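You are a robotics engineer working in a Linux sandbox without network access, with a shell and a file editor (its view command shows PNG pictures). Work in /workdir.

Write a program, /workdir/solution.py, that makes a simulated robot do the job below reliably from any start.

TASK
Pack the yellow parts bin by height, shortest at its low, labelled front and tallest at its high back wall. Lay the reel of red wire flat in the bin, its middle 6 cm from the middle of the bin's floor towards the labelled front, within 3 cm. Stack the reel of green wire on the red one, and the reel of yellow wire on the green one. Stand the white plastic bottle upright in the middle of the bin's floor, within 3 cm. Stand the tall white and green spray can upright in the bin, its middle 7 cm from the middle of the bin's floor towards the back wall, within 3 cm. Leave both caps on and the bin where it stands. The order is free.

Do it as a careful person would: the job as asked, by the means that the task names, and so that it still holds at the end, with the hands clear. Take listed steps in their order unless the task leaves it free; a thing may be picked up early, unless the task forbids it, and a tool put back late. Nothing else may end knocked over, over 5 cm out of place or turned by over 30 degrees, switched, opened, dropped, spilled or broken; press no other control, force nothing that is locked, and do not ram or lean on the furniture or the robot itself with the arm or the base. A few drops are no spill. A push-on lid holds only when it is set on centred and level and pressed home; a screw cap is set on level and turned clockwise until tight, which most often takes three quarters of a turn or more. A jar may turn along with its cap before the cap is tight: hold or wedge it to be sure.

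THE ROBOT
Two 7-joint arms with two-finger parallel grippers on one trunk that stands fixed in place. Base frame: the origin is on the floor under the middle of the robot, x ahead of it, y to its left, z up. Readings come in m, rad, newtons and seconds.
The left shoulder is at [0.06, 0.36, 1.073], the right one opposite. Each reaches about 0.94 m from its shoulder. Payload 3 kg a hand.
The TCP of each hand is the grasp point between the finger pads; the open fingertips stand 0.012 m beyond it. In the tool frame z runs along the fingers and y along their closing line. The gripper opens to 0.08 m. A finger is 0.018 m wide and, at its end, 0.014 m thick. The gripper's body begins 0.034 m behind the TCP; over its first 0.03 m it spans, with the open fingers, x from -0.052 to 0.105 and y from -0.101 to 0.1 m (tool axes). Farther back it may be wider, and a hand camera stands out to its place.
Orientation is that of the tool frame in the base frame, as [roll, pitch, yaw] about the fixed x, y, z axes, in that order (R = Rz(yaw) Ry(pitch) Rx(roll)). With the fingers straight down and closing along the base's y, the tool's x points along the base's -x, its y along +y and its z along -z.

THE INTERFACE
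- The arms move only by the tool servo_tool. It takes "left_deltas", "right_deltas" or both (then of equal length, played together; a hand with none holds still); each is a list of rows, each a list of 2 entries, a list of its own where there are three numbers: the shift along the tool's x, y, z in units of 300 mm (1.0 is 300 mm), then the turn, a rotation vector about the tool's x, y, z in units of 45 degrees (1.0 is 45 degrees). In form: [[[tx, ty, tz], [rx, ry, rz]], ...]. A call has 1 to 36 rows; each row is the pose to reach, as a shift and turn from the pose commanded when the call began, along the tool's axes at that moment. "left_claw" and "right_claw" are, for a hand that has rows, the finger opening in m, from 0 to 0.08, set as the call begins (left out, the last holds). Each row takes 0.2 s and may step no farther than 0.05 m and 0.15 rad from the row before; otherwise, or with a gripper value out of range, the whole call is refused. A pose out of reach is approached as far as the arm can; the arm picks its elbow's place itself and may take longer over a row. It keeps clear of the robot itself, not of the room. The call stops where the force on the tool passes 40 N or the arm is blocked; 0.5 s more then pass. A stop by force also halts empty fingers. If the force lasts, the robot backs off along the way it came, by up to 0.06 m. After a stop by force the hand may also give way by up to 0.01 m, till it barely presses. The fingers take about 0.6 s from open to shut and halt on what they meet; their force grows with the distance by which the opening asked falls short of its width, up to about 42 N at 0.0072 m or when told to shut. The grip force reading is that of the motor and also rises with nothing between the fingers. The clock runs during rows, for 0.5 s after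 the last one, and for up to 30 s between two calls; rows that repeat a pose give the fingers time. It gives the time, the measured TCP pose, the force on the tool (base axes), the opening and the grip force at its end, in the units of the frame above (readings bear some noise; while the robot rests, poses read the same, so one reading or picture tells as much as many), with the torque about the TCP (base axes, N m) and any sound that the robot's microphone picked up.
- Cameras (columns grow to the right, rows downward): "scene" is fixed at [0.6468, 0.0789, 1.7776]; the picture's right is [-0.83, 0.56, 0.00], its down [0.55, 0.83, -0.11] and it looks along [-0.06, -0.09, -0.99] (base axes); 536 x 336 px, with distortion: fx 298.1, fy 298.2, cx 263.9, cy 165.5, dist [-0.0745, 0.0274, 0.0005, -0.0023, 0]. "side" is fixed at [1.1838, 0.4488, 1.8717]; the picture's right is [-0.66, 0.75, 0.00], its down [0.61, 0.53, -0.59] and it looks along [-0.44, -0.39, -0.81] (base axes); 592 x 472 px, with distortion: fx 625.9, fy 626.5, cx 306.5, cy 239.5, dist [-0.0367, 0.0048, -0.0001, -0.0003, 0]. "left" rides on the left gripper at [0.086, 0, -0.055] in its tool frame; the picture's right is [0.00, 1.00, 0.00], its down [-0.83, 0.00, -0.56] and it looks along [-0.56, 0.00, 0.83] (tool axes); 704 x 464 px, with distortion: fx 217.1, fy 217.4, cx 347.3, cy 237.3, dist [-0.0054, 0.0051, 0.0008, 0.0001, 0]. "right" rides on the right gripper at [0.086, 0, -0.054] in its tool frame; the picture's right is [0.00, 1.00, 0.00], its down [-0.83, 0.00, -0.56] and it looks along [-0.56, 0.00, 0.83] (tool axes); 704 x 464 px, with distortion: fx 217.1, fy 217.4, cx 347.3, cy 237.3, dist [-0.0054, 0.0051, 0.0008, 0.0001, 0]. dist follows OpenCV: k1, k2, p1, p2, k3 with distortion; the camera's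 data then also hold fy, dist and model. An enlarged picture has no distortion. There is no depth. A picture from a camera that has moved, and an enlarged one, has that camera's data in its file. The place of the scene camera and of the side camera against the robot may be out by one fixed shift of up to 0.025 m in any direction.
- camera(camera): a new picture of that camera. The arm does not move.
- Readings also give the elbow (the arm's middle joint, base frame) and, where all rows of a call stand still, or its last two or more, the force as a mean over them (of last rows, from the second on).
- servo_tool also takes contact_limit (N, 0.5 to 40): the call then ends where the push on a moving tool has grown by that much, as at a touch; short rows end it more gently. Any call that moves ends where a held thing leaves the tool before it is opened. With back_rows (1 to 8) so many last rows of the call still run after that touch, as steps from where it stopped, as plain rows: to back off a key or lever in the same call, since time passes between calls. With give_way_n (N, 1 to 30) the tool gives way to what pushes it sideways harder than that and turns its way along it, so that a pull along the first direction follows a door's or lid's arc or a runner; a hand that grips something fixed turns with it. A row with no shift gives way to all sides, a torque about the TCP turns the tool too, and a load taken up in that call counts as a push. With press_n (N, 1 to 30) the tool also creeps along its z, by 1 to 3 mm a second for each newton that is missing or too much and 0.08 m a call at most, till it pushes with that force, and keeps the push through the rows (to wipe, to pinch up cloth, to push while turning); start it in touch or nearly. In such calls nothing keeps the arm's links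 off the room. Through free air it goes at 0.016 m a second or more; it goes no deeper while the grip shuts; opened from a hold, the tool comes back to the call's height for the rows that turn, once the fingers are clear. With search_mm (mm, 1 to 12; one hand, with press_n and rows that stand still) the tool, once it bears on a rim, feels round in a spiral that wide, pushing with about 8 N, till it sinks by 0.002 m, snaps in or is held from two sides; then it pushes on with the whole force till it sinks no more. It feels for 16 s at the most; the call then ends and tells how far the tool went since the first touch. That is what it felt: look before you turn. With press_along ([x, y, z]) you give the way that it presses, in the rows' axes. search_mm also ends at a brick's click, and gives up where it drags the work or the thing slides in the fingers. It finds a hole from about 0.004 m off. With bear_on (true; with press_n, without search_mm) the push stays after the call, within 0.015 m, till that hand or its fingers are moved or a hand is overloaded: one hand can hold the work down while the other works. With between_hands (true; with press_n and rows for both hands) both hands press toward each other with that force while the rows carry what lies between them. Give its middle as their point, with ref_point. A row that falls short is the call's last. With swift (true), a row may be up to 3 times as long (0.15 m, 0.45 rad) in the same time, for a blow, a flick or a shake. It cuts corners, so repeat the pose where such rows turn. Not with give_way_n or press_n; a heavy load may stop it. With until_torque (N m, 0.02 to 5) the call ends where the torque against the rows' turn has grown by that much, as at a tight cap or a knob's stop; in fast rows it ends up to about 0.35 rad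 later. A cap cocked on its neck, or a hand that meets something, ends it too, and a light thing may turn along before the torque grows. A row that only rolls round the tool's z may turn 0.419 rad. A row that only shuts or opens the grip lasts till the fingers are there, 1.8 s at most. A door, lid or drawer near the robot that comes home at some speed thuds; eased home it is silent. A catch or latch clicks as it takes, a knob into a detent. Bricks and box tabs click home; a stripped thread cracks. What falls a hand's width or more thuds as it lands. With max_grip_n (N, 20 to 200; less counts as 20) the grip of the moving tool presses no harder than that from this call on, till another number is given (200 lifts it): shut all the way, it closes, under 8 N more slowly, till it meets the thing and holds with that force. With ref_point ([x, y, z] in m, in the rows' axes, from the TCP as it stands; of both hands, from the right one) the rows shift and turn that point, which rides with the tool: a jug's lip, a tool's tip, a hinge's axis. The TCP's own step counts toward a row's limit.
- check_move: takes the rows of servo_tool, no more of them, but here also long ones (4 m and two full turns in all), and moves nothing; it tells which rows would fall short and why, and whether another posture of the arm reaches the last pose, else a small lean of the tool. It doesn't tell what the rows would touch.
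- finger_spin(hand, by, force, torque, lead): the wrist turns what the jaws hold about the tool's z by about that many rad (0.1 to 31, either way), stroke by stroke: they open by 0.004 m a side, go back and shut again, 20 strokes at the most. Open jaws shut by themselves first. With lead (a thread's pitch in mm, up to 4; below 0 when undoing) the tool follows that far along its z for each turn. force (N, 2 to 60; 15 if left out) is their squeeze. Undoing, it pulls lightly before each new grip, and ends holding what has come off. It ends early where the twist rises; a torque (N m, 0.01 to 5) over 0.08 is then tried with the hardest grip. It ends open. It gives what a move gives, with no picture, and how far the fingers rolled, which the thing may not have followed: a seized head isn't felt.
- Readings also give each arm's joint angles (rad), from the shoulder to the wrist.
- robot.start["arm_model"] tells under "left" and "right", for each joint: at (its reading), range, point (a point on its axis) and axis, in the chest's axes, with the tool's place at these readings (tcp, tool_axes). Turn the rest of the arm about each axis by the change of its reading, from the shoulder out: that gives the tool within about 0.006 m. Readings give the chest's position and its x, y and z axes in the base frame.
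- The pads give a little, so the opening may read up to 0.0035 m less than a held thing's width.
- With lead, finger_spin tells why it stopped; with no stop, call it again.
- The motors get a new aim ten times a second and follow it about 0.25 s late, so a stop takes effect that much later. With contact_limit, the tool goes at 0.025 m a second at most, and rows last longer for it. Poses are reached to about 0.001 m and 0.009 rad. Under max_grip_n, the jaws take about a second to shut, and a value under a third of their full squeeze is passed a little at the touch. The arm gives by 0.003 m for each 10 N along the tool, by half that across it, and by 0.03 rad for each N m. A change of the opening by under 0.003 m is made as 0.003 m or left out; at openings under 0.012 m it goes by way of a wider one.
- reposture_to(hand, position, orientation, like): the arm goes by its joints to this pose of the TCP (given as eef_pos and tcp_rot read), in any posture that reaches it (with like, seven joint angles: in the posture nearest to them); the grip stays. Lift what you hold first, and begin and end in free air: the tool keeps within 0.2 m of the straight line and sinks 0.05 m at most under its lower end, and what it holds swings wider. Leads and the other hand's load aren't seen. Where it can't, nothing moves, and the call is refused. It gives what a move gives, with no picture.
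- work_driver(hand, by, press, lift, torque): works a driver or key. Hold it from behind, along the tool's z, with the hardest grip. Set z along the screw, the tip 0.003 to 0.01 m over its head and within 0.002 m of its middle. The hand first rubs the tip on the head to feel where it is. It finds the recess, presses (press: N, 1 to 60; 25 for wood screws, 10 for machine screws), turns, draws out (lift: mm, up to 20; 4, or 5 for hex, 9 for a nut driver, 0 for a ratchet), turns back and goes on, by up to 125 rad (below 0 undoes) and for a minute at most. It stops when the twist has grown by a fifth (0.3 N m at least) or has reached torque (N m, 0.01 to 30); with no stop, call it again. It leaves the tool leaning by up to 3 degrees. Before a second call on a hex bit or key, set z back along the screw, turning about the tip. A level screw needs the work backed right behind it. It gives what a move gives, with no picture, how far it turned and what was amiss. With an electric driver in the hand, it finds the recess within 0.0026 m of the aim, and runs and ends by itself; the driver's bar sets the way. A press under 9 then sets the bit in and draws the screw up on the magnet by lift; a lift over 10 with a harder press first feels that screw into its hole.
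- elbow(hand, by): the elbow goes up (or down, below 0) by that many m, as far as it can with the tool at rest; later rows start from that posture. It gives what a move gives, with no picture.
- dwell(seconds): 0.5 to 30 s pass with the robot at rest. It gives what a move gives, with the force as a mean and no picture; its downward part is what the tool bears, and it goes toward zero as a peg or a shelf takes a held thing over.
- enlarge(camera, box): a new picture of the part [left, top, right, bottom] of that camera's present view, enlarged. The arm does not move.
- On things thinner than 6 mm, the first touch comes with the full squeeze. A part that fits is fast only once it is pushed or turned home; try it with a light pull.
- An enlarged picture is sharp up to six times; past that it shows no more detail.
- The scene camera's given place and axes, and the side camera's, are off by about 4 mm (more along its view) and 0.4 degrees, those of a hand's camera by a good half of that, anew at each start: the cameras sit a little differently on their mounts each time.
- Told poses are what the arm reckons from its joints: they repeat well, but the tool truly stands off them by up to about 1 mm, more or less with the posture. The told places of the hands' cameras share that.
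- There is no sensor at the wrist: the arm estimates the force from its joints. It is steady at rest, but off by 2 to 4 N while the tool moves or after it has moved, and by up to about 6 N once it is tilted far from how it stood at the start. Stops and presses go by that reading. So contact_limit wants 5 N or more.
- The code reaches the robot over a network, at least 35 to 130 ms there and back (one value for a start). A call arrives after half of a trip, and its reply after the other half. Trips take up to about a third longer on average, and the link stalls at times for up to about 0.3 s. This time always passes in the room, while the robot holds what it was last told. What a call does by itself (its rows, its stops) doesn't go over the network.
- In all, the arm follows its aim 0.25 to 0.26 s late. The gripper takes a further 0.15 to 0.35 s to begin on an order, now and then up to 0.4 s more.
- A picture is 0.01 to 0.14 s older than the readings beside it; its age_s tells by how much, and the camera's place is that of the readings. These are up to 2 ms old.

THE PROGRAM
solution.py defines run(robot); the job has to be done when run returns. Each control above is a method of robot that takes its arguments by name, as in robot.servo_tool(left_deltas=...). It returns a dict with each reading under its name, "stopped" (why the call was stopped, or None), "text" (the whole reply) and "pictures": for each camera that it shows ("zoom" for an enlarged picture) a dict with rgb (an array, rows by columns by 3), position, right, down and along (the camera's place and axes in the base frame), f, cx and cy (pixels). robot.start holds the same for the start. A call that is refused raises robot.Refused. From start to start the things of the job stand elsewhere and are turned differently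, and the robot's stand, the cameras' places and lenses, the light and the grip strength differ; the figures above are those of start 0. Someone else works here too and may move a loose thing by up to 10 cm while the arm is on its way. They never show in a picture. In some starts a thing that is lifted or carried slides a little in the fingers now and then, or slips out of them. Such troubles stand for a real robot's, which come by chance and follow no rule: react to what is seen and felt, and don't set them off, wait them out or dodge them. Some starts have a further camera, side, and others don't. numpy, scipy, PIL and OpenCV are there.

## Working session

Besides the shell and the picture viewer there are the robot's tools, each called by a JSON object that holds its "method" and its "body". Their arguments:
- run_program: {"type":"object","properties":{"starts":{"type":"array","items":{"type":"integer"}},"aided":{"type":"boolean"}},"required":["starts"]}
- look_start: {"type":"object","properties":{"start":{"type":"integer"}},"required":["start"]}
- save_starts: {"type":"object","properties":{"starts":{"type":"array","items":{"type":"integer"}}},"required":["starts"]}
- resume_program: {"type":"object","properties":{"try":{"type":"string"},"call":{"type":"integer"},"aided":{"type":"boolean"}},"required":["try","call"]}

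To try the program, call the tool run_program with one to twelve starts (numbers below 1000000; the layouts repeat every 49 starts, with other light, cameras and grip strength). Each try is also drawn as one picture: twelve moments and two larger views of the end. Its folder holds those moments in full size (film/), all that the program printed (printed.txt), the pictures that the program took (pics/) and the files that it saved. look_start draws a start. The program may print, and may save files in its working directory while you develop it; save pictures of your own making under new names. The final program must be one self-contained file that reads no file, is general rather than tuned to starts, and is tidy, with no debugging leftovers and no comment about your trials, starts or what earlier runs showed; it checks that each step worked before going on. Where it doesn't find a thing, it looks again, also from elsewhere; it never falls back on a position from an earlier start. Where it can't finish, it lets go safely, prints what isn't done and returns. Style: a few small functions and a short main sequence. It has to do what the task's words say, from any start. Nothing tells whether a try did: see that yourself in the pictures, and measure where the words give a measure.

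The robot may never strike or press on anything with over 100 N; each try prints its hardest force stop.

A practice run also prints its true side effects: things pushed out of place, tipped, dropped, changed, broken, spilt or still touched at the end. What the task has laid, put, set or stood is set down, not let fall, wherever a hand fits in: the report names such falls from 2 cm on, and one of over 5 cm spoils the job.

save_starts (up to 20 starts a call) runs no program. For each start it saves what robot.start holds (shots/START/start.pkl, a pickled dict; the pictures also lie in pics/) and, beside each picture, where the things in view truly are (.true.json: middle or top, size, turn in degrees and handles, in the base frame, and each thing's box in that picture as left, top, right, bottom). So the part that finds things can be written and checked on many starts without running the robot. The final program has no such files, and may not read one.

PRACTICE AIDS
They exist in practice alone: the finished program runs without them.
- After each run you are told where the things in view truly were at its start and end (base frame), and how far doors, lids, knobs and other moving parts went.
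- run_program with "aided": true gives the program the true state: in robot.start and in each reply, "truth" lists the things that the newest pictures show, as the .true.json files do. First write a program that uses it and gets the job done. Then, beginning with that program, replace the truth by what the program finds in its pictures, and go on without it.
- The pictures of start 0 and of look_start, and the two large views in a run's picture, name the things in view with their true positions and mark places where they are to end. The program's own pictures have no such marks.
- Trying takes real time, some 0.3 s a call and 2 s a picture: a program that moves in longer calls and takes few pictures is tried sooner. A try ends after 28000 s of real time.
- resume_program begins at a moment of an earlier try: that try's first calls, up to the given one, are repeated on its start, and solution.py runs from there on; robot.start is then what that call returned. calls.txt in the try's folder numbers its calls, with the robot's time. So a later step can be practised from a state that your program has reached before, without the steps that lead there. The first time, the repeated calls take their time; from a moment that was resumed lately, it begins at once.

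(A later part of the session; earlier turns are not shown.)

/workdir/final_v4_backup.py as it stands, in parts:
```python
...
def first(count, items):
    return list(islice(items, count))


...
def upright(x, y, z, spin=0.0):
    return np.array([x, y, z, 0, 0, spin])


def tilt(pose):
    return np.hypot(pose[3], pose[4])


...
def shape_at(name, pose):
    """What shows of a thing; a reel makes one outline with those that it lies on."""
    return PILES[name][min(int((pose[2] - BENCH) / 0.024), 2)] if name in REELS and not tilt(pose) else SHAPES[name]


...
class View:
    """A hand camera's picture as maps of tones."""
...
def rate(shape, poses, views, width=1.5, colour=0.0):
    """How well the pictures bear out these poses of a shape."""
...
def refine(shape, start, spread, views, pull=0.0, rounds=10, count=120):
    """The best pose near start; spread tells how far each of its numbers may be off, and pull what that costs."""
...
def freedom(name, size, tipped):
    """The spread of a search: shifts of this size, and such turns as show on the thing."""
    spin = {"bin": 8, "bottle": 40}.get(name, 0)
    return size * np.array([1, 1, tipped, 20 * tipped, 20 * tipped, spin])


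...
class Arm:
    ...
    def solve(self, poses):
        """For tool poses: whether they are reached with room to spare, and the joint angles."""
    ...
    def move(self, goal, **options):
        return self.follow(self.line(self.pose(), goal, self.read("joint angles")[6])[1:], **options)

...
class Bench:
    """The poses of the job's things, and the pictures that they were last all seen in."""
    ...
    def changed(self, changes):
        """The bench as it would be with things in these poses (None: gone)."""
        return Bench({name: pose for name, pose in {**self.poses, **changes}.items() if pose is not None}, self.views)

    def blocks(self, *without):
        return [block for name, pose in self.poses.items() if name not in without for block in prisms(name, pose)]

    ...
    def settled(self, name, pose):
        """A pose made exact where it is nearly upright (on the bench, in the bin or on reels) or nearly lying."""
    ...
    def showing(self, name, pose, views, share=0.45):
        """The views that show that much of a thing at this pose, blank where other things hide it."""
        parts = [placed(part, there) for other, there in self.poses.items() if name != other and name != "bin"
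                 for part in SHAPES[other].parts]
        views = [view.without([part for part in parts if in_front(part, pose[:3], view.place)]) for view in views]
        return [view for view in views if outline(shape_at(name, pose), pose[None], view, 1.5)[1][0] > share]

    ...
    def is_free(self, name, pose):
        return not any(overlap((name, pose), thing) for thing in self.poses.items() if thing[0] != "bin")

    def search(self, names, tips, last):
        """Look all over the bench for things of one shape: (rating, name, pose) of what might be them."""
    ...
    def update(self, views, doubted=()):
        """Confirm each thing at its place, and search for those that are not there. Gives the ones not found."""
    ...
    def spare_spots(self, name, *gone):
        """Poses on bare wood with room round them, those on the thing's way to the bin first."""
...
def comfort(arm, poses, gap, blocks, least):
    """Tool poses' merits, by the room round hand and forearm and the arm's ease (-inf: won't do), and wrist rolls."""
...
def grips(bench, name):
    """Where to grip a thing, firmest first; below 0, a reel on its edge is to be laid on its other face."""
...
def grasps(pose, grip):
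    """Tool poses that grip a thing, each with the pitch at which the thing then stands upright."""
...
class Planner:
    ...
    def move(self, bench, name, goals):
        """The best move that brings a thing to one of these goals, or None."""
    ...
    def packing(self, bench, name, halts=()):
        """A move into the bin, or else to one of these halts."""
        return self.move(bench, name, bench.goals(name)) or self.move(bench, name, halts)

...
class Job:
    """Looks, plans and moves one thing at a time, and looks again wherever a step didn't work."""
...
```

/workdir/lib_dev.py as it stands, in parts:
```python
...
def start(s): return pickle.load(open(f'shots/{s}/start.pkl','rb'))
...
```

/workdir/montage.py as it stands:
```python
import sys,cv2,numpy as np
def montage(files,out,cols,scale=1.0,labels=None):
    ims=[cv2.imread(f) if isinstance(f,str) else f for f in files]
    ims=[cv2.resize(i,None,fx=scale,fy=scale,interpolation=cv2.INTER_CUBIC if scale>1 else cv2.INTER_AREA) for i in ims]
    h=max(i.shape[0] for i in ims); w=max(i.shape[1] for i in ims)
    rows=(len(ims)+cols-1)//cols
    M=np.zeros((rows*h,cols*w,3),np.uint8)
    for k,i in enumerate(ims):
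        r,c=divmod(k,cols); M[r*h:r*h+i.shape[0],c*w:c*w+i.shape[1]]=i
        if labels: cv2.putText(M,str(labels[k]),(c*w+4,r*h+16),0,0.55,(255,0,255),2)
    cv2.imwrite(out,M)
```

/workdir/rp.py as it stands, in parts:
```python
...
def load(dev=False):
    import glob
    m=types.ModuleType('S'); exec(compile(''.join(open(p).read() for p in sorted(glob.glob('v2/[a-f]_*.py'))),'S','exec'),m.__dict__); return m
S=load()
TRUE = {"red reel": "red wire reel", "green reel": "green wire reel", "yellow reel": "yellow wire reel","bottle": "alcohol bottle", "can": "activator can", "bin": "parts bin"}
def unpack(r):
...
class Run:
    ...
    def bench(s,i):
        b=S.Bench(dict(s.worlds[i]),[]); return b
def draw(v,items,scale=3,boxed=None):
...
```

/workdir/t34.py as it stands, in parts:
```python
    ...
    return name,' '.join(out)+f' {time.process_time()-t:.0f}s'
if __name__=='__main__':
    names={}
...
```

```bash
cd /workdir && cat > t40.py <<'EOF'
"""Replay of a final-build try from its saved pictures."""
from rp import *
import json, glob, os
from PIL import Image
class Fake:
    def __init__(s,start): s.start=pickle.load(open(f'shots/{start}/start.pkl','rb'))
def view(run,name,shift=np.zeros(3)):
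    p=json.load(open(f'runs/{run}/pics/{name}.json')); p['rgb']=np.array(Image.open(f'runs/{run}/pics/{name}.png').convert('RGB'))
    v=S.View(p); v.rgb=p['rgb']; return v
if __name__=='__main__':
    run='039_start293'
    j=S.Job(Fake(293))
    print(j.bench.update([view(run,n) for n in ('003_right','004_left','008_right','009_left')]))
    for n,p in j.bench.poses.items(): print(n,p.round(3))
    j.bench.poses['red reel']=S.upright(0.609,0.014,0.776)
    print(j.bench.update([view(run,n) for n in ('042_right','043_left','047_right','048_left','051_left')],('green reel',)))
    for n,p in j.bench.poses.items(): print(n,p.round(3))
    pickle.dump(j.bench.poses,open('dev/p293.pkl','wb'))
    b,P=j.bench,j.planner; P.mishaps=1
    t=time.time()
    print('direct',P.packing(b,'green reel'),time.time()-t)
    c=b.changed({'can':None})
    print('no can',P.packing(c,'green reel'),time.time()-t)
    spots=b.spare_spots('green reel','can'); print(len(spots),np.round(spots,2)[:,:2].tolist())
    halts=S.first(3,(s for s in spots if P.packing(c.changed({'green reel':s}),'green reel'))); print(halts)
    print('no can, halts',P.packing(c,'green reel',halts),time.time()-t)
    cs=b.spare_spots('can'); print(len(cs),np.round(cs,2)[:,:2].tolist())
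    print('can move',P.move(b,'can',cs[:3]),time.time()-t)
    for arm in j.arms:
      for g in S.grips(c,'green reel'):
        picks,standing=S.grasps(c.poses['green reel'],g)
        reached,_=arm.solve(picks) if len(picks) else ([],[])
        take,_=S.comfort(arm,picks,0.069,c.blocks('green reel'),0.004)
        print(arm.hand,g,len(picks),[(np.degrees(p[3:]).round().tolist(),s,bool(r),round(t,3)) for p,s,r,t in zip(picks,standing,reached,take)])
EOF
python t40.py
```

```text
[]
bin [6.600e-01 1.000e-03 8.220e-01 0.000e+00 0.000e+00 6.287e+00]
can [ 0.735 -0.579  0.852  0.     0.     0.   ]
bottle [ 0.73  -0.199  0.819  0.     0.     0.044]
red reel [ 0.577 -0.364  0.772  0.     0.     0.   ]
green reel [ 0.577 -0.212  0.772  0.     0.     0.   ]
yellow reel [0.609 0.237 0.772 0.    0.    0.   ]
[]
bin [6.600e-01 1.000e-03 8.220e-01 0.000e+00 0.000e+00 6.292e+00]
can [ 0.735 -0.579  0.852  0.     0.     0.   ]
bottle [ 0.73  -0.199  0.819  0.     0.     0.044]
red reel [0.609 0.014 0.776 0.    0.    0.   ]
yellow reel [0.609 0.237 0.772 0.    0.    0.   ]
green reel [ 0.935 -0.056  0.772  0.     0.     0.   ]
direct None 0.2135295867919922
no can None 0.4321749210357666
20 [[0.72, 0.17], [0.62, -0.17], [0.66, -0.13], [0.66, 0.15], [0.56, -0.17], [0.6, -0.23], [0.72, 0.23], [0.62, -0.29], [0.66, -0.21], [0.72, -0.33], [0.58, 0.15], [0.72, 0.29], [0.66, -0.33], [0.56, -0.27], [0.68, -0.27], [0.58, -0.33], [0.72, -0.39], [0.72, 0.35], [0.62, -0.37], [0.66, 0.35]]
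[array([0.72 , 0.17 , 0.772, 0.   , 0.   , 0.   ]), array([ 0.62 , -0.17 ,  0.772,  0.   ,  0.   ,  0.   ]), array([0.66 , 0.15 , 0.772, 0.   , 0.   , 0.   ])]
no can, halts None 7.945462465286255
20 [[0.72, -0.47], [0.7, -0.35], [0.72, -0.41], [0.76, -0.51], [0.66, -0.39], [0.64, -0.31], [0.66, -0.45], [0.6, -0.19], [0.6, -0.25], [0.6, -0.35], [0.6, -0.41], [0.62, -0.49], [0.82, -0.49], [0.8, -0.55], [0.64, -0.55], [0.56, -0.45], [0.58, -0.53], [0.56, -0.15], [0.66, -0.13], [0.66, -0.25]]
can move Move(name='can', arm=<S.Arm object at 0x7fab83bbd2b0>, grip=0.0755, pick=array([ 0.73473576, -0.57917403,  0.927     ,  0.17453293,  0.17453293]), put=array([ 0.72      , -0.47      ,  0.927     ,  6.64096703,  0.17      ]), goal=array([ 0.72      , -0.47      ,  0.8515    ,  0.        ,  0.        ,
        6.46643411]), shove=None) 10.064003705978394
right 0.007 324 [([0.0, -48.0], np.float64(-0.84), False, np.float64(-inf)), ([10.0, -48.0], np.float64(-0.84), False, np.float64(-inf)), ([20.0, -48.0], np.float64(-0.84), False, np.float64(-inf)), ([30.0, -48.0], np.float64(-0.84), False, np.float64(-inf)), ([40.0, -48.0], np.float64(-0.84), False, np.float64(-inf)), ([50.0, -48.0], np.float64(-0.84), False, np.float64(-inf)), ([60.0, -48.0], np.float64(-0.84), False, np.float64(-inf)), ([70.0, -48.0], np.float64(-0.84), False, np.float64(-inf)), ([80.0, -48.0], np.float64(-0.84), False, np.float64(-inf)), ([90.0, -48.0], np.float64(-0.84), False, np.float64(-inf)), ([100.0, -48.0], np.float64(-0.84), False, np.float64(-inf)), ([110.0, -48.0], np.float64(-0.84), False, np.float64(-inf)), ([120.0, -48.0], np.float64(-0.84), False, np.float64(-inf)), ([130.0, -48.0], np.float64(-0.84), False, np.float64(-inf)), ([140.0, -48.0], np.float64(-0.84), False, np.float64(-inf)), ([150.0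, -48.0], np.float64(-0.84), False, np.float64(-inf)), ([160.0, -48.0], np.float64(-0.84), False, np.float64(-inf)), ([170.0, -48.0], np.float64(-0.84), False, np.float64(-inf)), ([180.0, -48.0], np.float64(-0.84), False, np.float64(-inf)), ([190.0, -48.0], np.float64(-0.84), False, np.float64(-inf)), ([200.0, -48.0], np.float64(-0.84), False, np.float64(-inf)), ([210.0, -48.0], np.float64(-0.84), False, np.float64(-inf)), ([220.0, -48.0], np.float64(-0.84), False, np.float64(-inf)), ([230.0, -48.0], np.float64(-0.84), False, np.float64(-inf)), ([240.0, -48.0], np.float64(-0.84), False, np.float64(-inf)), ([250.0, -48.0], np.float64(-0.84), False, np.float64(-inf)), ([260.0, -48.0], np.float64(-0.84), False, np.float64(-inf)), ([270.0, -48.0], np.float64(-0.84), False, np.float64(-inf)), ([280.0, -48.0], np.float64(-0.84), False, np.float64(-inf)), ([290.0, -48.0], np.float64(-0.84), False, np.float64(-inf)), ([300.0, -48.0], np.float64(-0.84), False, np.float64(-inf)), ([310.0, -48.0], np.float64(-0.84), False, np.float64(-inf)), ([320.0, -48.0], np.float64(-0.84), False, np.float64(-inf)), ([330.0, -48.0], np.float64(-0.84), False, np.float64(-inf)), ([340.0, -48.0], np.float64(-0.84), False, np.float64(-inf)), ([350.0, -48.0], np.float64(-0.84), False, np.float64(-inf)), ([0.0, -33.0], np.float64(-0.58), False, np.float64(-inf)), ([10.0, -33.0], np.float64(-0.58), False, np.float64(-inf)), ([20.0, -33.0], np.float64(-0.58), False, np.float64(-inf)), ([30.0, -33.0], np.float64(-0.58), False, np.float64(-inf)), ([40.0, -33.0], np.float64(-0.58), False, np.float64(-inf)), ([50.0, -33.0], np.float64(-0.58), False, np.float64(-inf)), ([60.0, -33.0], np.float64(-0.58), False, np.float64(-inf)), ([70.0, -33.0], np.float64(-0.58), False, np.float64(-inf)), ([80.0, -33.0], np.float64(-0.58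), False, np.float64(-inf)), ([90.0, -33.0], np.float64(-0.58), False, np.float64(-inf)), ([100.0, -33.0], np.float64(-0.58), False, np.float64(-inf)), ([110.0, -33.0], np.float64(-0.58), False, np.float64(-inf)), ([120.0, -33.0], np.float64(-0.58), False, np.float64(-inf)), ([130.0, -33.0], np.float64(-0.58), False, np.float64(-inf)), ([140.0, -33.0], np.float64(-0.58), False, np.float64(-inf)), ([150.0, -33.0], np.float64(-0.58), False, np.float64(-inf)), ([160.0, -33.0], np.float64(-0.58), False, np.float64(-inf)), ([170.0, -33.0], np.float64(-0.58), False, np.float64(-inf)), ([180.0, -33.0], np.float64(-0.58), False, np.float64(-inf)), ([190.0, -33.0], np.float64(-0.58), False, np.float64(-inf)), ([200.0, -33.0], np.float64(-0.58), False, np.float64(-inf)), ([210.0, -33.0], np.float64(-0.58), False, np.float64(-inf)), ([220.0, -33.0], np.float64(-0.58), False, np.float64(-inf)), ([230.0, -33.0], np.float64(-0.58), False, np.float64(-inf)), ([240.0, -33.0], np.float64(-0.58), False, np.float64(-inf)), ([250.0, -33.0], np.float64(-0.58), False, np.float64(-inf)), ([260.0, -33.0], np.float64(-0.58), False, np.float64(-inf)), ([270.0, -33.0], np.float64(-0.58), False, np.float64(-inf)), ([280.0, -33.0], np.float64(-0.58), False, np.float64(-inf)), ([290.0, -33.0], np.float64(-0.58), False, np.float64(-inf)), ([300.0, -33.0], np.float64(-0.58), False, np.float64(-inf)), ([310.0, -33.0], np.float64(-0.58), False, np.float64(-inf)), ([320.0, -33.0], np.float64(-0.58), False, np.float64(-inf)), ([330.0, -33.0], np.float64(-0.58), False, np.float64(-inf)), ([340.0, -33.0], np.float64(-0.58), False, np.float64(-inf)), ([350.0, -33.0], np.float64(-0.58), False, np.float64(-inf)), ([0.0, -20.0], np.float64(-0.35), False, np.float64(-inf)), ([10.0, -20.0], np.float64(-0.35), False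, np.float64(-inf)), ([20.0, -20.0], np.float64(-0.35), False, np.float64(-inf)), ([30.0, -20.0], np.float64(-0.35), False, np.float64(-inf)), ([40.0, -20.0], np.float64(-0.35), False, np.float64(-inf)), ([50.0, -20.0], np.float64(-0.35), False, np.float64(-inf)), ([60.0, -20.0], np.float64(-0.35), False, np.float64(-inf)), ([70.0, -20.0], np.float64(-0.35), False, np.float64(-inf)), ([80.0, -20.0], np.float64(-0.35), False, np.float64(-inf)), ([90.0, -20.0], np.float64(-0.35), False, np.float64(-inf)), ([100.0, -20.0], np.float64(-0.35), False, np.float64(-inf)), ([110.0, -20.0], np.float64(-0.35), False, np.float64(-inf)), ([120.0, -20.0], np.float64(-0.35), False, np.float64(-inf)), ([130.0, -20.0], np.float64(-0.35), False, np.float64(-inf)), ([140.0, -20.0], np.float64(-0.35), False, np.float64(-inf)), ([150.0, -20.0], np.float64(-0.35), False, np.float64(-inf)), ([160.0, -20.0], np.float64(-0.35), False, np.float64(-inf)), ([170.0, -20.0], np.float64(-0.35), False, np.float64(-inf)), ([180.0, -20.0], np.float64(-0.35), False, np.float64(-inf)), ([190.0, -20.0], np.float64(-0.35), False, np.float64(-inf)), ([200.0, -20.0], np.float64(-0.35), False, np.float64(-inf)), ([210.0, -20.0], np.float64(-0.35), False, np.float64(-inf)), ([220.0, -20.0], np.float64(-0.35), False, np.float64(-inf)), ([230.0, -20.0], np.float64(-0.35), False, np.float64(-inf)), ([240.0, -20.0], np.float64(-0.35), False, np.float64(-inf)), ([250.0, -20.0], np.float64(-0.35), False, np.float64(-inf)), ([260.0, -20.0], np.float64(-0.35), False, np.float64(-inf)), ([270.0, -20.0], np.float64(-0.35), False, np.float64(-inf)), ([280.0, -20.0], np.float64(-0.35), False, np.float64(-inf)), ([290.0, -20.0], np.float64(-0.35), False, np.float64(-inf)), ([300.0, -20.0], np.float64(-0.35), False, np.float64(-inf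)), ([310.0, -20.0], np.float64(-0.35), False, np.float64(-inf)), ([320.0, -20.0], np.float64(-0.35), False, np.float64(-inf)), ([330.0, -20.0], np.float64(-0.35), False, np.float64(-inf)), ([340.0, -20.0], np.float64(-0.35), False, np.float64(-inf)), ([350.0, -20.0], np.float64(-0.35), False, np.float64(-inf)), ([0.0, -10.0], np.float64(-0.17), False, np.float64(-inf)), ([10.0, -10.0], np.float64(-0.17), False, np.float64(-inf)), ([20.0, -10.0], np.float64(-0.17), False, np.float64(-inf)), ([30.0, -10.0], np.float64(-0.17), False, np.float64(-inf)), ([40.0, -10.0], np.float64(-0.17), False, np.float64(-inf)), ([50.0, -10.0], np.float64(-0.17), False, np.float64(-inf)), ([60.0, -10.0], np.float64(-0.17), False, np.float64(-inf)), ([70.0, -10.0], np.float64(-0.17), False, np.float64(-inf)), ([80.0, -10.0], np.float64(-0.17), False, np.float64(-inf)), ([90.0, -10.0], np.float64(-0.17), False, np.float64(-inf)), ([100.0, -10.0], np.float64(-0.17), False, np.float64(-inf)), ([110.0, -10.0], np.float64(-0.17), False, np.float64(-inf)), ([120.0, -10.0], np.float64(-0.17), False, np.float64(-inf)), ([130.0, -10.0], np.float64(-0.17), False, np.float64(-inf)), ([140.0, -10.0], np.float64(-0.17), False, np.float64(-inf)), ([150.0, -10.0], np.float64(-0.17), False, np.float64(-inf)), ([160.0, -10.0], np.float64(-0.17), False, np.float64(-inf)), ([170.0, -10.0], np.float64(-0.17), False, np.float64(-inf)), ([180.0, -10.0], np.float64(-0.17), False, np.float64(-inf)), ([190.0, -10.0], np.float64(-0.17), False, np.float64(-inf)), ([200.0, -10.0], np.float64(-0.17), False, np.float64(-inf)), ([210.0, -10.0], np.float64(-0.17), False, np.float64(-inf)), ([220.0, -10.0], np.float64(-0.17), False, np.float64(-inf)), ([230.0, -10.0], np.float64(-0.17), False, np.float64(-inf)), ([240.0, -10.0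], np.float64(-0.17), False, np.float64(-inf)), ([250.0, -10.0], np.float64(-0.17), False, np.float64(-inf)), ([260.0, -10.0], np.float64(-0.17), False, np.float64(-inf)), ([270.0, -10.0], np.float64(-0.17), False, np.float64(-inf)), ([280.0, -10.0], np.float64(-0.17), False, np.float64(-inf)), ([290.0, -10.0], np.float64(-0.17), False, np.float64(-inf)), ([300.0, -10.0], np.float64(-0.17), False, np.float64(-inf)), ([310.0, -10.0], np.float64(-0.17), False, np.float64(-inf)), ([320.0, -10.0], np.float64(-0.17), False, np.float64(-inf)), ([330.0, -10.0], np.float64(-0.17), False, np.float64(-inf)), ([340.0, -10.0], np.float64(-0.17), False, np.float64(-inf)), ([350.0, -10.0], np.float64(-0.17), False, np.float64(-inf)), ([0.0, 0.0], np.float64(0.0), False, np.float64(-inf)), ([10.0, 0.0], np.float64(0.0), False, np.float64(-inf)), ([20.0, 0.0], np.float64(0.0), False, np.float64(-inf)), ([30.0, 0.0], np.float64(0.0), False, np.float64(-inf)), ([40.0, 0.0], np.float64(0.0), False, np.float64(-inf)), ([50.0, 0.0], np.float64(0.0), False, np.float64(-inf)), ([60.0, 0.0], np.float64(0.0), False, np.float64(-inf)), ([70.0, 0.0], np.float64(0.0), False, np.float64(-inf)), ([80.0, 0.0], np.float64(0.0), False, np.float64(-inf)), ([90.0, 0.0], np.float64(0.0), False, np.float64(-inf)), ([100.0, 0.0], np.float64(0.0), False, np.float64(-inf)), ([110.0, 0.0], np.float64(0.0), False, np.float64(-inf)), ([120.0, 0.0], np.float64(0.0), False, np.float64(-inf)), ([130.0, 0.0], np.float64(0.0), False, np.float64(-inf)), ([140.0, 0.0], np.float64(0.0), False, np.float64(-inf)), ([150.0, 0.0], np.float64(0.0), False, np.float64(-inf)), ([160.0, 0.0], np.float64(0.0), False, np.float64(-inf)), ([170.0, 0.0], np.float64(0.0), False, np.float64(-inf)), ([180.0, 0.0], np.float64(0.0), False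, np.float64(-inf)), ([190.0, 0.0], np.float64(0.0), False, np.float64(-inf)), ([200.0, 0.0], np.float64(0.0), False, np.float64(-inf)), ([210.0, 0.0], np.float64(0.0), False, np.float64(-inf)), ([220.0, 0.0], np.float64(0.0), False, np.float64(-inf)), ([230.0, 0.0], np.float64(0.0), False, np.float64(-inf)), ([240.0, 0.0], np.float64(0.0), False, np.float64(-inf)), ([250.0, 0.0], np.float64(0.0), False, np.float64(-inf)), ([260.0, 0.0], np.float64(0.0), False, np.float64(-inf)), ([270.0, 0.0], np.float64(0.0), False, np.float64(-inf)), ([280.0, 0.0], np.float64(0.0), False, np.float64(-inf)), ([290.0, 0.0], np.float64(0.0), False, np.float64(-inf)), ([300.0, 0.0], np.float64(0.0), False, np.float64(-inf)), ([310.0, 0.0], np.float64(0.0), False, np.float64(-inf)), ([320.0, 0.0], np.float64(0.0), False, np.float64(-inf)), ([330.0, 0.0], np.float64(0.0), False, np.float64(-inf)), ([340.0, 0.0], np.float64(0.0), False, np.float64(-inf)), ([350.0, 0.0], np.float64(0.0), False, np.float64(-inf)), ([0.0, 10.0], np.float64(0.17), False, np.float64(-inf)), ([10.0, 10.0], np.float64(0.17), False, np.float64(-inf)), ([20.0, 10.0], np.float64(0.17), False, np.float64(-inf)), ([30.0, 10.0], np.float64(0.17), False, np.float64(-inf)), ([40.0, 10.0], np.float64(0.17), False, np.float64(-inf)), ([50.0, 10.0], np.float64(0.17), False, np.float64(-inf)), ([60.0, 10.0], np.float64(0.17), False, np.float64(-inf)), ([70.0, 10.0], np.float64(0.17), False, np.float64(-inf)), ([80.0, 10.0], np.float64(0.17), False, np.float64(-inf)), ([90.0, 10.0], np.float64(0.17), False, np.float64(-inf)), ([100.0, 10.0], np.float64(0.17), False, np.float64(-inf)), ([110.0, 10.0], np.float64(0.17), False, np.float64(-inf)), ([120.0, 10.0], np.float64(0.17), False, np.float64(-inf)), ([130.0, 10.0], np.float64(0.17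), False, np.float64(-inf)), ([140.0, 10.0], np.float64(0.17), False, np.float64(-inf)), ([150.0, 10.0], np.float64(0.17), False, np.float64(-inf)), ([160.0, 10.0], np.float64(0.17), False, np.float64(-inf)), ([170.0, 10.0], np.float64(0.17), False, np.float64(-inf)), ([180.0, 10.0], np.float64(0.17), False, np.float64(-inf)), ([190.0, 10.0], np.float64(0.17), False, np.float64(-inf)), ([200.0, 10.0], np.float64(0.17), False, np.float64(-inf)), ([210.0, 10.0], np.float64(0.17), False, np.float64(-inf)), ([220.0, 10.0], np.float64(0.17), False, np.float64(-inf)), ([230.0, 10.0], np.float64(0.17), False, np.float64(-inf)), ([240.0, 10.0], np.float64(0.17), False, np.float64(-inf)), ([250.0, 10.0], np.float64(0.17), False, np.float64(-inf)), ([260.0, 10.0], np.float64(0.17), False, np.float64(-inf)), ([270.0, 10.0], np.float64(0.17), False, np.float64(-inf)), ([280.0, 10.0], np.float64(0.17), False, np.float64(-inf)), ([290.0, 10.0], np.float64(0.17), False, np.float64(-inf)), ([300.0, 10.0], np.float64(0.17), False, np.float64(-inf)), ([310.0, 10.0], np.float64(0.17), False, np.float64(-inf)), ([320.0, 10.0], np.float64(0.17), False, np.float64(-inf)), ([330.0, 10.0], np.float64(0.17), False, np.float64(-inf)), ([340.0, 10.0], np.float64(0.17), False, np.float64(-inf)), ([350.0, 10.0], np.float64(0.17), False, np.float64(-inf)), ([0.0, 21.0], np.float64(0.37), False, np.float64(-inf)), ([10.0, 21.0], np.float64(0.37), False, np.float64(-inf)), ([20.0, 21.0], np.float64(0.37), False, np.float64(-inf)), ([30.0, 21.0], np.float64(0.37), False, np.float64(-inf)), ([40.0, 21.0], np.float64(0.37), False, np.float64(-inf)), ([50.0, 21.0], np.float64(0.37), False, np.float64(-inf)), ([60.0, 21.0], np.float64(0.37), False, np.float64(-inf)), ([70.0, 21.0], np.float64(0.37), False,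 np.float64(-inf)), ([80.0, 21.0], np.float64(0.37), False, np.float64(-inf)), ([90.0, 21.0], np.float64(0.37), False, np.float64(-inf)), ([100.0, 21.0], np.float64(0.37), False, np.float64(-inf)), ([110.0, 21.0], np.float64(0.37), False, np.float64(-inf)), ([120.0, 21.0], np.float64(0.37), False, np.float64(-inf)), ([130.0, 21.0], np.float64(0.37), False, np.float64(-inf)), ([140.0, 21.0], np.float64(0.37), False, np.float64(-inf)), ([150.0, 21.0], np.float64(0.37), False, np.float64(-inf)), ([160.0, 21.0], np.float64(0.37), False, np.float64(-inf)), ([170.0, 21.0], np.float64(0.37), False, np.float64(-inf)), ([180.0, 21.0], np.float64(0.37), False, np.float64(-inf)), ([190.0, 21.0], np.float64(0.37), False, np.float64(-inf)), ([200.0, 21.0], np.float64(0.37), False, np.float64(-inf)), ([210.0, 21.0], np.float64(0.37), False, np.float64(-inf)), ([220.0, 21.0], np.float64(0.37), False, np.float64(-inf)), ([230.0, 21.0], np.float64(0.37), False, np.float64(-inf)), ([240.0, 21.0], np.float64(0.37), False, np.float64(-inf)), ([250.0, 21.0], np.float64(0.37), False, np.float64(-inf)), ([260.0, 21.0], np.float64(0.37), False, np.float64(-inf)), ([270.0, 21.0], np.float64(0.37), False, np.float64(-inf)), ([280.0, 21.0], np.float64(0.37), False, np.float64(-inf)), ([290.0, 21.0], np.float64(0.37), False, np.float64(-inf)), ([300.0, 21.0], np.float64(0.37), False, np.float64(-inf)), ([310.0, 21.0], np.float64(0.37), False, np.float64(-inf)), ([320.0, 21.0], np.float64(0.37), False, np.float64(-inf)), ([330.0, 21.0], np.float64(0.37), False, np.float64(-inf)), ([340.0, 21.0], np.float64(0.37), False, np.float64(-inf)), ([350.0, 21.0], np.float64(0.37), False, np.float64(-inf)), ([0.0, 33.0], np.float64(0.58), False, np.float64(-inf)), ([10.0, 33.0], np.float64(0.58), False, np.float64(-inf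)), ([20.0, 33.0], np.float64(0.58), False, np.float64(-inf)), ([30.0, 33.0], np.float64(0.58), False, np.float64(-inf)), ([40.0, 33.0], np.float64(0.58), False, np.float64(-inf)), ([50.0, 33.0], np.float64(0.58), False, np.float64(-inf)), ([60.0, 33.0], np.float64(0.58), False, np.float64(-inf)), ([70.0, 33.0], np.float64(0.58), False, np.float64(-inf)), ([80.0, 33.0], np.float64(0.58), False, np.float64(-inf)), ([90.0, 33.0], np.float64(0.58), False, np.float64(-inf)), ([100.0, 33.0], np.float64(0.58), False, np.float64(-inf)), ([110.0, 33.0], np.float64(0.58), False, np.float64(-inf)), ([120.0, 33.0], np.float64(0.58), False, np.float64(-inf)), ([130.0, 33.0], np.float64(0.58), False, np.float64(-inf)), ([140.0, 33.0], np.float64(0.58), False, np.float64(-inf)), ([150.0, 33.0], np.float64(0.58), False, np.float64(-inf)), ([160.0, 33.0], np.float64(0.58), False, np.float64(-inf)), ([170.0, 33.0], np.float64(0.58), False, np.float64(-inf)), ([180.0, 33.0], np.float64(0.58), False, np.float64(-inf)), ([190.0, 33.0], np.float64(0.58), False, np.float64(-inf)), ([200.0, 33.0], np.float64(0.58), False, np.float64(-inf)), ([210.0, 33.0], np.float64(0.58), False, np.float64(-inf)), ([220.0, 33.0], np.float64(0.58), False, np.float64(-inf)), ([230.0, 33.0], np.float64(0.58), False, np.float64(-inf)), ([240.0, 33.0], np.float64(0.58), False, np.float64(-inf)), ([250.0, 33.0], np.float64(0.58), False, np.float64(-inf)), ([260.0, 33.0], np.float64(0.58), False, np.float64(-inf)), ([270.0, 33.0], np.float64(0.58), False, np.float64(-inf)), ([280.0, 33.0], np.float64(0.58), False, np.float64(-inf)), ([290.0, 33.0], np.float64(0.58), False, np.float64(-inf)), ([300.0, 33.0], np.float64(0.58), False, np.float64(-inf)), ([310.0, 33.0], np.float64(0.58), False, np.float64(-inf)), ([320.0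, 33.0], np.float64(0.58), False, np.float64(-inf)), ([330.0, 33.0], np.float64(0.58), False, np.float64(-inf)), ([340.0, 33.0], np.float64(0.58), False, np.float64(-inf)), ([350.0, 33.0], np.float64(0.58), False, np.float64(-inf)), ([0.0, 48.0], np.float64(0.84), False, np.float64(-inf)), ([10.0, 48.0], np.float64(0.84), False, np.float64(-inf)), ([20.0, 48.0], np.float64(0.84), False, np.float64(-inf)), ([30.0, 48.0], np.float64(0.84), False, np.float64(-inf)), ([40.0, 48.0], np.float64(0.84), False, np.float64(-inf)), ([50.0, 48.0], np.float64(0.84), False, np.float64(-inf)), ([60.0, 48.0], np.float64(0.84), False, np.float64(-inf)), ([70.0, 48.0], np.float64(0.84), False, np.float64(-inf)), ([80.0, 48.0], np.float64(0.84), False, np.float64(-inf)), ([90.0, 48.0], np.float64(0.84), False, np.float64(-inf)), ([100.0, 48.0], np.float64(0.84), False, np.float64(-inf)), ([110.0, 48.0], np.float64(0.84), False, np.float64(-inf)), ([120.0, 48.0], np.float64(0.84), False, np.float64(-inf)), ([130.0, 48.0], np.float64(0.84), False, np.float64(-inf)), ([140.0, 48.0], np.float64(0.84), False, np.float64(-inf)), ([150.0, 48.0], np.float64(0.84), False, np.float64(-inf)), ([160.0, 48.0], np.float64(0.84), False, np.float64(-inf)), ([170.0, 48.0], np.float64(0.84), False, np.float64(-inf)), ([180.0, 48.0], np.float64(0.84), False, np.float64(-inf)), ([190.0, 48.0], np.float64(0.84), False, np.float64(-inf)), ([200.0, 48.0], np.float64(0.84), False, np.float64(-inf)), ([210.0, 48.0], np.float64(0.84), False, np.float64(-inf)), ([220.0, 48.0], np.float64(0.84), False, np.float64(-inf)), ([230.0, 48.0], np.float64(0.84), False, np.float64(-inf)), ([240.0, 48.0], np.float64(0.84), False, np.float64(-inf)), ([250.0, 48.0], np.float64(0.84), False, np.float64(-inf)), ([260.0, 48.0], np.float64(0.84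), False, np.float64(-inf)), ([270.0, 48.0], np.float64(0.84), False, np.float64(-inf)), ([280.0, 48.0], np.float64(0.84), False, np.float64(-inf)), ([290.0, 48.0], np.float64(0.84), False, np.float64(-inf)), ([300.0, 48.0], np.float64(0.84), False, np.float64(-inf)), ([310.0, 48.0], np.float64(0.84), False, np.float64(-inf)), ([320.0, 48.0], np.float64(0.84), False, np.float64(-inf)), ([330.0, 48.0], np.float64(0.84), False, np.float64(-inf)), ([340.0, 48.0], np.float64(0.84), False, np.float64(-inf)), ([350.0, 48.0], np.float64(0.84), False, np.float64(-inf))]
< truncated lines 24-26 >
...alse, np.float64(-inf)), ([10.0, 10.0], np.float64(0.17), False, np.float64(-inf)), ([20.0, 10.0], np.float64(0.17), False, np.float64(-inf)), ([30.0, 10.0], np.float64(0.17), False, np.float64(-inf)), ([40.0, 10.0], np.float64(0.17), False, np.float64(-inf)), ([50.0, 10.0], np.float64(0.17), False, np.float64(-inf)), ([60.0, 10.0], np.float64(0.17), False, np.float64(-inf)), ([70.0, 10.0], np.float64(0.17), False, np.float64(-inf)), ([80.0, 10.0], np.float64(0.17), False, np.float64(-inf)), ([90.0, 10.0], np.float64(0.17), False, np.float64(-inf)), ([100.0, 10.0], np.float64(0.17), False, np.float64(-inf)), ([110.0, 10.0], np.float64(0.17), False, np.float64(-inf)), ([120.0, 10.0], np.float64(0.17), False, np.float64(-inf)), ([130.0, 10.0], np.float64(0.17), False, np.float64(-inf)), ([140.0, 10.0], np.float64(0.17), False, np.float64(-inf)), ([150.0, 10.0], np.float64(0.17), False, np.float64(-inf)), ([160.0, 10.0], np.float64(0.17), False, np.float64(-inf)), ([170.0, 10.0], np.float64(0.17), False, np.float64(-inf)), ([180.0, 10.0], np.float64(0.17), False, np.float64(-inf)), ([190.0, 10.0], np.float64(0.17), False, np.float64(-inf)), ([200.0, 10.0], np.float64(0.17), False, np.float64(-inf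)), ([210.0, 10.0], np.float64(0.17), False, np.float64(-inf)), ([220.0, 10.0], np.float64(0.17), False, np.float64(-inf)), ([230.0, 10.0], np.float64(0.17), False, np.float64(-inf)), ([240.0, 10.0], np.float64(0.17), False, np.float64(-inf)), ([250.0, 10.0], np.float64(0.17), False, np.float64(-inf)), ([260.0, 10.0], np.float64(0.17), False, np.float64(-inf)), ([270.0, 10.0], np.float64(0.17), False, np.float64(-inf)), ([280.0, 10.0], np.float64(0.17), False, np.float64(-inf)), ([290.0, 10.0], np.float64(0.17), False, np.float64(-inf)), ([300.0, 10.0], np.float64(0.17), False, np.float64(-inf)), ([310.0, 10.0], np.float64(0.17), False, np.float64(-inf)), ([320.0, 10.0], np.float64(0.17), False, np.float64(-inf)), ([330.0, 10.0], np.float64(0.17), False, np.float64(-inf)), ([340.0, 10.0], np.float64(0.17), False, np.float64(-inf)), ([350.0, 10.0], np.float64(0.17), False, np.float64(-inf)), ([0.0, 21.0], np.float64(0.37), False, np.float64(-inf)), ([10.0, 21.0], np.float64(0.37), False, np.float64(-inf)), ([20.0, 21.0], np.float64(0.37), False, np.float64(-inf)), ([30.0, 21.0], np.float64(0.37), False, np.float64(-inf)), ([40.0, 21.0], np.float64(0.37), False, np.float64(-inf)), ([50.0, 21.0], np.float64(0.37), False, np.float64(-inf)), ([60.0, 21.0], np.float64(0.37), False, np.float64(-inf)), ([70.0, 21.0], np.float64(0.37), False, np.float64(-inf)), ([80.0, 21.0], np.float64(0.37), False, np.float64(-inf)), ([90.0, 21.0], np.float64(0.37), False, np.float64(-inf)), ([100.0, 21.0], np.float64(0.37), False, np.float64(-inf)), ([110.0, 21.0], np.float64(0.37), False, np.float64(-inf)), ([120.0, 21.0], np.float64(0.37), False, np.float64(-inf)), ([130.0, 21.0], np.float64(0.37), False, np.float64(-inf)), ([140.0, 21.0], np.float64(0.37), False, np.float64(-inf)), ([150.0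, 21.0], np.float64(0.37), False, np.float64(-inf)), ([160.0, 21.0], np.float64(0.37), False, np.float64(-inf)), ([170.0, 21.0], np.float64(0.37), False, np.float64(-inf)), ([180.0, 21.0], np.float64(0.37), False, np.float64(-inf)), ([190.0, 21.0], np.float64(0.37), False, np.float64(-inf)), ([200.0, 21.0], np.float64(0.37), False, np.float64(-inf)), ([210.0, 21.0], np.float64(0.37), False, np.float64(-inf)), ([220.0, 21.0], np.float64(0.37), False, np.float64(-inf)), ([230.0, 21.0], np.float64(0.37), False, np.float64(-inf)), ([240.0, 21.0], np.float64(0.37), False, np.float64(-inf)), ([250.0, 21.0], np.float64(0.37), False, np.float64(-inf)), ([260.0, 21.0], np.float64(0.37), False, np.float64(-inf)), ([270.0, 21.0], np.float64(0.37), False, np.float64(-inf)), ([280.0, 21.0], np.float64(0.37), False, np.float64(-inf)), ([290.0, 21.0], np.float64(0.37), False, np.float64(-inf)), ([300.0, 21.0], np.float64(0.37), False, np.float64(-inf)), ([310.0, 21.0], np.float64(0.37), False, np.float64(-inf)), ([320.0, 21.0], np.float64(0.37), False, np.float64(-inf)), ([330.0, 21.0], np.float64(0.37), False, np.float64(-inf)), ([340.0, 21.0], np.float64(0.37), False, np.float64(-inf)), ([350.0, 21.0], np.float64(0.37), False, np.float64(-inf)), ([0.0, 33.0], np.float64(0.58), False, np.float64(-inf)), ([10.0, 33.0], np.float64(0.58), False, np.float64(-inf)), ([20.0, 33.0], np.float64(0.58), False, np.float64(-inf)), ([30.0, 33.0], np.float64(0.58), False, np.float64(-inf)), ([40.0, 33.0], np.float64(0.58), False, np.float64(-inf)), ([50.0, 33.0], np.float64(0.58), False, np.float64(-inf)), ([60.0, 33.0], np.float64(0.58), False, np.float64(-inf)), ([70.0, 33.0], np.float64(0.58), False, np.float64(-inf)), ([80.0, 33.0], np.float64(0.58), False, np.float64(-inf)), ([90.0, 33.0], np.float64(0.58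), False, np.float64(-inf)), ([100.0, 33.0], np.float64(0.58), False, np.float64(-inf)), ([110.0, 33.0], np.float64(0.58), False, np.float64(-inf)), ([120.0, 33.0], np.float64(0.58), False, np.float64(-inf)), ([130.0, 33.0], np.float64(0.58), False, np.float64(-inf)), ([140.0, 33.0], np.float64(0.58), False, np.float64(-inf)), ([150.0, 33.0], np.float64(0.58), False, np.float64(-inf)), ([160.0, 33.0], np.float64(0.58), False, np.float64(-inf)), ([170.0, 33.0], np.float64(0.58), False, np.float64(-inf)), ([180.0, 33.0], np.float64(0.58), False, np.float64(-inf)), ([190.0, 33.0], np.float64(0.58), False, np.float64(-inf)), ([200.0, 33.0], np.float64(0.58), False, np.float64(-inf)), ([210.0, 33.0], np.float64(0.58), False, np.float64(-inf)), ([220.0, 33.0], np.float64(0.58), False, np.float64(-inf)), ([230.0, 33.0], np.float64(0.58), False, np.float64(-inf)), ([240.0, 33.0], np.float64(0.58), False, np.float64(-inf)), ([250.0, 33.0], np.float64(0.58), False, np.float64(-inf)), ([260.0, 33.0], np.float64(0.58), False, np.float64(-inf)), ([270.0, 33.0], np.float64(0.58), False, np.float64(-inf)), ([280.0, 33.0], np.float64(0.58), False, np.float64(-inf)), ([290.0, 33.0], np.float64(0.58), False, np.float64(-inf)), ([300.0, 33.0], np.float64(0.58), False, np.float64(-inf)), ([310.0, 33.0], np.float64(0.58), False, np.float64(-inf)), ([320.0, 33.0], np.float64(0.58), False, np.float64(-inf)), ([330.0, 33.0], np.float64(0.58), False, np.float64(-inf)), ([340.0, 33.0], np.float64(0.58), False, np.float64(-inf)), ([350.0, 33.0], np.float64(0.58), False, np.float64(-inf)), ([0.0, 48.0], np.float64(0.84), False, np.float64(-inf)), ([10.0, 48.0], np.float64(0.84), False, np.float64(-inf)), ([20.0, 48.0], np.float64(0.84), False, np.float64(-inf)), ([30.0, 48.0], np.float64(0.84), False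, np.float64(-inf)), ([40.0, 48.0], np.float64(0.84), False, np.float64(-inf)), ([50.0, 48.0], np.float64(0.84), False, np.float64(-inf)), ([60.0, 48.0], np.float64(0.84), False, np.float64(-inf)), ([70.0, 48.0], np.float64(0.84), False, np.float64(-inf)), ([80.0, 48.0], np.float64(0.84), False, np.float64(-inf)), ([90.0, 48.0], np.float64(0.84), False, np.float64(-inf)), ([100.0, 48.0], np.float64(0.84), False, np.float64(-inf)), ([110.0, 48.0], np.float64(0.84), False, np.float64(-inf)), ([120.0, 48.0], np.float64(0.84), False, np.float64(-inf)), ([130.0, 48.0], np.float64(0.84), False, np.float64(-inf)), ([140.0, 48.0], np.float64(0.84), False, np.float64(-inf)), ([150.0, 48.0], np.float64(0.84), False, np.float64(-inf)), ([160.0, 48.0], np.float64(0.84), False, np.float64(-inf)), ([170.0, 48.0], np.float64(0.84), False, np.float64(-inf)), ([180.0, 48.0], np.float64(0.84), False, np.float64(-inf)), ([190.0, 48.0], np.float64(0.84), False, np.float64(-inf)), ([200.0, 48.0], np.float64(0.84), False, np.float64(-inf)), ([210.0, 48.0], np.float64(0.84), False, np.float64(-inf)), ([220.0, 48.0], np.float64(0.84), False, np.float64(-inf)), ([230.0, 48.0], np.float64(0.84), False, np.float64(-inf)), ([240.0, 48.0], np.float64(0.84), False, np.float64(-inf)), ([250.0, 48.0], np.float64(0.84), False, np.float64(-inf)), ([260.0, 48.0], np.float64(0.84), False, np.float64(-inf)), ([270.0, 48.0], np.float64(0.84), False, np.float64(-inf)), ([280.0, 48.0], np.float64(0.84), False, np.float64(-inf)), ([290.0, 48.0], np.float64(0.84), False, np.float64(-inf)), ([300.0, 48.0], np.float64(0.84), False, np.float64(-inf)), ([310.0, 48.0], np.float64(0.84), False, np.float64(-inf)), ([320.0, 48.0], np.float64(0.84), False, np.float64(-inf)), ([330.0, 48.0], np.float64(0.84), False, np.float64(-inf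)), ([340.0, 48.0], np.float64(0.84), False, np.float64(-inf)), ([350.0, 48.0], np.float64(0.84), False, np.float64(-inf))]
```

```bash
cd /workdir && cat > t41.py <<'EOF'
from t40 import *
run='039_start293'
poses=pickle.load(open('dev/p293.pkl','rb'))
vs=[view(run,n) for n in ('042_right','043_left','047_right','048_left','051_left')]
b=S.Bench({n:p for n,p in poses.items() if n!='green reel'},vs)
false=poses['green reel']
best=None
for way in np.arange(0,6.2,np.pi/8):
    st=np.array([0.692,-0.534,0.787,-np.pi/2*np.sin(way),np.pi/2*np.cos(way),way])
    views=b.showing('green reel',st,vs)
    if len(views)<1: print(way,'no views'); continue
    p=b.settled('green reel',S.refine(S.shape_at('green reel',st),st,S.freedom('green reel',0.008,True),views))
    r=S.rate(S.shape_at('green reel',p),p[None],views,colour=.5)[0]
    print(round(way,2),len(views),p.round(3),round(r,2),round(S.rate(S.shape_at('green reel',p),p[None],views)[0],2),b.is_free('green reel',p))
    if best is None or r>best[0]: best=(r,p)
views=b.showing('green reel',false,vs)
print('false',len(views),S.rate(S.shape_at('green reel',false),false[None],views,colour=.5),S.rate(S.shape_at('green reel',false),false[None],views))
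ims=[draw(v,[('green reel',p,c)],3,250) for p,c in ((best[1],(0,0,255)),(best[1],None),(false,(0,0,255))) for v in vs]
cv2.imwrite('dev/m0.png',np.vstack([np.hstack(ims[i*5:i*5+5]) for i in range(3)]))
for tips in ([0],[np.pi/2,0.6]):
    f=b.search(['green reel'],tips,{})
    print([(round(r,2),p[:2].round(3).tolist(),round(S.tilt(p),2)) for r,_,p in sorted(f,key=lambda x:-x[0])[:6]])
EOF
python t41.py
```

```text
0.0 4 [ 0.691 -0.543  0.787 -0.225  1.555  0.   ] 0.63 0.16 True
0.39 4 [ 0.695 -0.538  0.787 -1.09   1.131  0.393] 0.75 0.28 True
0.79 4 [ 0.696 -0.54   0.787 -1.12   1.101  0.785] 0.73 0.26 True
1.18 4 [ 0.698 -0.542  0.787 -1.267  0.929  1.178] 0.73 0.26 True
1.57 4 [ 0.697 -0.537  0.782 -1.107 -0.319  1.571] 0.42 0.31 True
1.96 4 [ 0.697 -0.534  0.787 -1.522 -0.39   1.963] 0.64 0.27 True
2.36 4 [ 0.693 -0.532  0.787 -1.295 -0.889  2.356] 0.54 0.26 True
2.75 4 [ 0.687 -0.54   0.787 -0.244 -1.552  2.749] 0.56 0.16 True
3.14 4 [ 0.689 -0.541  0.787  0.323 -1.537  3.142] 0.61 0.17 True
3.53 4 [ 0.691 -0.542  0.787  0.262 -1.549  3.534] 0.6 0.16 True
3.93 4 [ 0.696 -0.54   0.787  1.182 -1.034  3.927] 0.74 0.27 True
4.32 4 [ 0.691 -0.535  0.787  1.227 -0.981  4.32 ] 0.72 0.25 True
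4.71 4 [ 0.694 -0.528  0.787  1.483  0.517  4.712] 0.59 0.29 True
5.11 4 [ 0.696 -0.538  0.787  1.501  0.463  5.105] 0.57 0.25 True
5.5 4 [ 0.696 -0.534  0.785  1.667  0.962  5.498] 0.69 0.33 True
5.89 4 [ 0.689 -0.536  0.787  0.156  1.563  5.89 ] 0.56 0.2 True
false 5 [0.75902937] [0.32418678]
[(np.float64(0.76), [0.935, -0.056], np.float64(0.0)), (np.float64(0.75), [0.934, -0.059], np.float64(0.0)), (np.float64(0.7), [0.934, 0.002], np.float64(0.0)), (np.float64(0.69), [0.932, 0.001], np.float64(0.0)), (np.float64(0.65), [0.925, -0.0], np.float64(0.0)), (np.float64(0.63), [0.961, 0.02], np.float64(0.0))]
[(np.float64(0.7), [0.696, -0.538], np.float64(1.57)), (np.float64(0.69), [0.695, -0.539], np.float64(1.57)), (np.float64(0.69), [0.696, -0.539], np.float64(1.57)), (np.float64(0.67), [0.694, -0.539], np.float64(1.57)), (np.float64(0.64), [0.934, 0.002], np.float64(1.57)), (np.float64(0.63), [0.921, -0.065], np.float64(1.57))]
```

View /workdir/dev/m0.png

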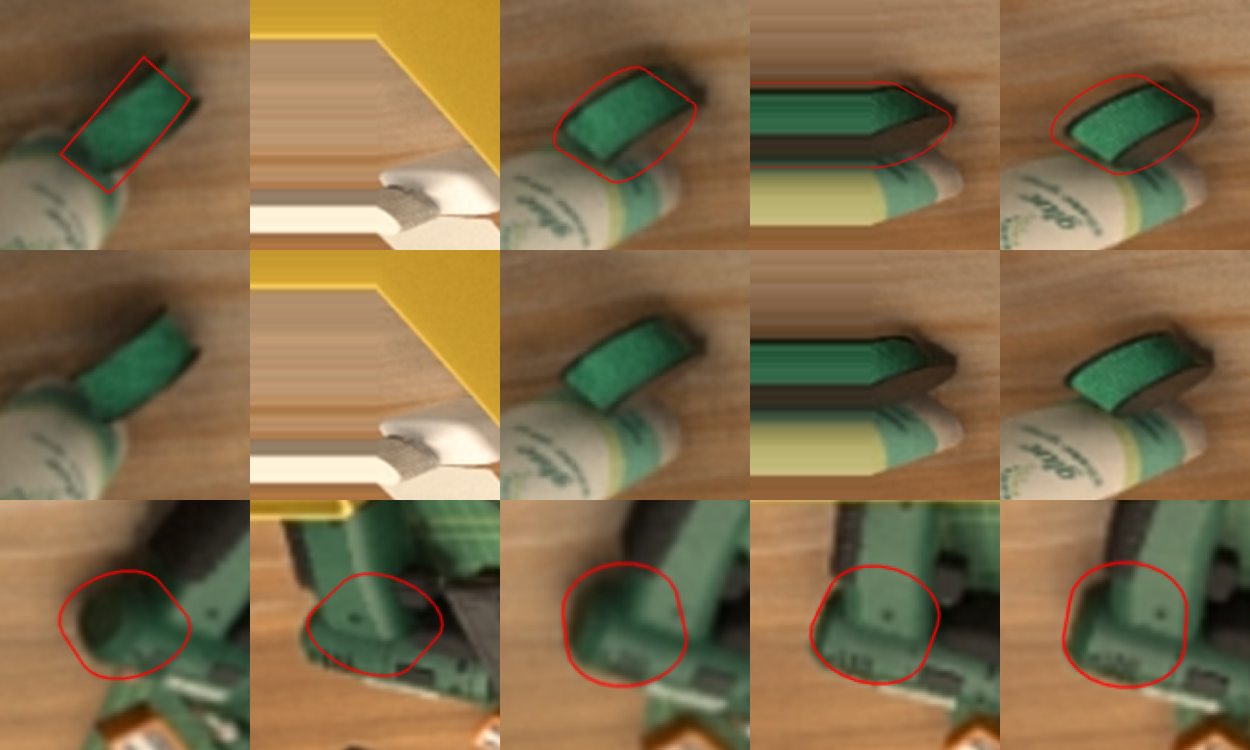

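```bash
cd /workdir && ls t*.py | tr '\n' ' '; echo; for f in t2[5-9].py t3[0-9].py; do echo "== $f: $(head -1 $f | cut -c1-120)"; done; ls runs/*/log.pkl | wc -l; ls runs/*/trace.txt | wc -l; nproc; free -g | head -2; grep -l "tilt" runs/*/trace.txt | tr '\n' ' '
```

```text
t10.py t11.py t12.py t13.py t14.py t15.py t16.py t17.py t18.py t19.py t2.py t20.py t21.py t22.py t23.py t24.py t25.py t26.py t27.py t28.py t29.py t3.py t30.py t31.py t32.py t33.py t34.py t4.py t40.py t41.py t5.py t6.py t7.py t8.py t9.py t_plan.py 
== t25.py: from rp import *
== t26.py: from t18 import *
== t27.py: from t18 import *
== t28.py: from rp import *
== t29.py: from rp import *
== t30.py: from rp import *
== t31.py: from rp import *
== t32.py: from t18 import *
== t33.py: from rp import *
== t34.py: """Ideal run of the planner on every layout that has a log."""
124
107
2
               total        used        free      shared  buff/cache   available
Mem:               3           0           3           0           0           3
runs/009_start1/trace.txt runs/010_start52/trace.txt runs/011_start52/trace.txt runs/011_start65/trace.txt runs/011_start66/trace.txt runs/011_start67/trace.txt runs/011_start86/trace.txt runs/014_start66/trace.txt runs/014_start70/trace.txt runs/014_start72/trace.txt runs/015_start76/trace.txt runs/015_start78/trace.txt runs/015_start81/trace.txt runs/016_start101/trace.txt runs/016_start98/trace.txt runs/016_start99/trace.txt runs/025_start39/trace.txt runs/031_start39/trace.txt 
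```

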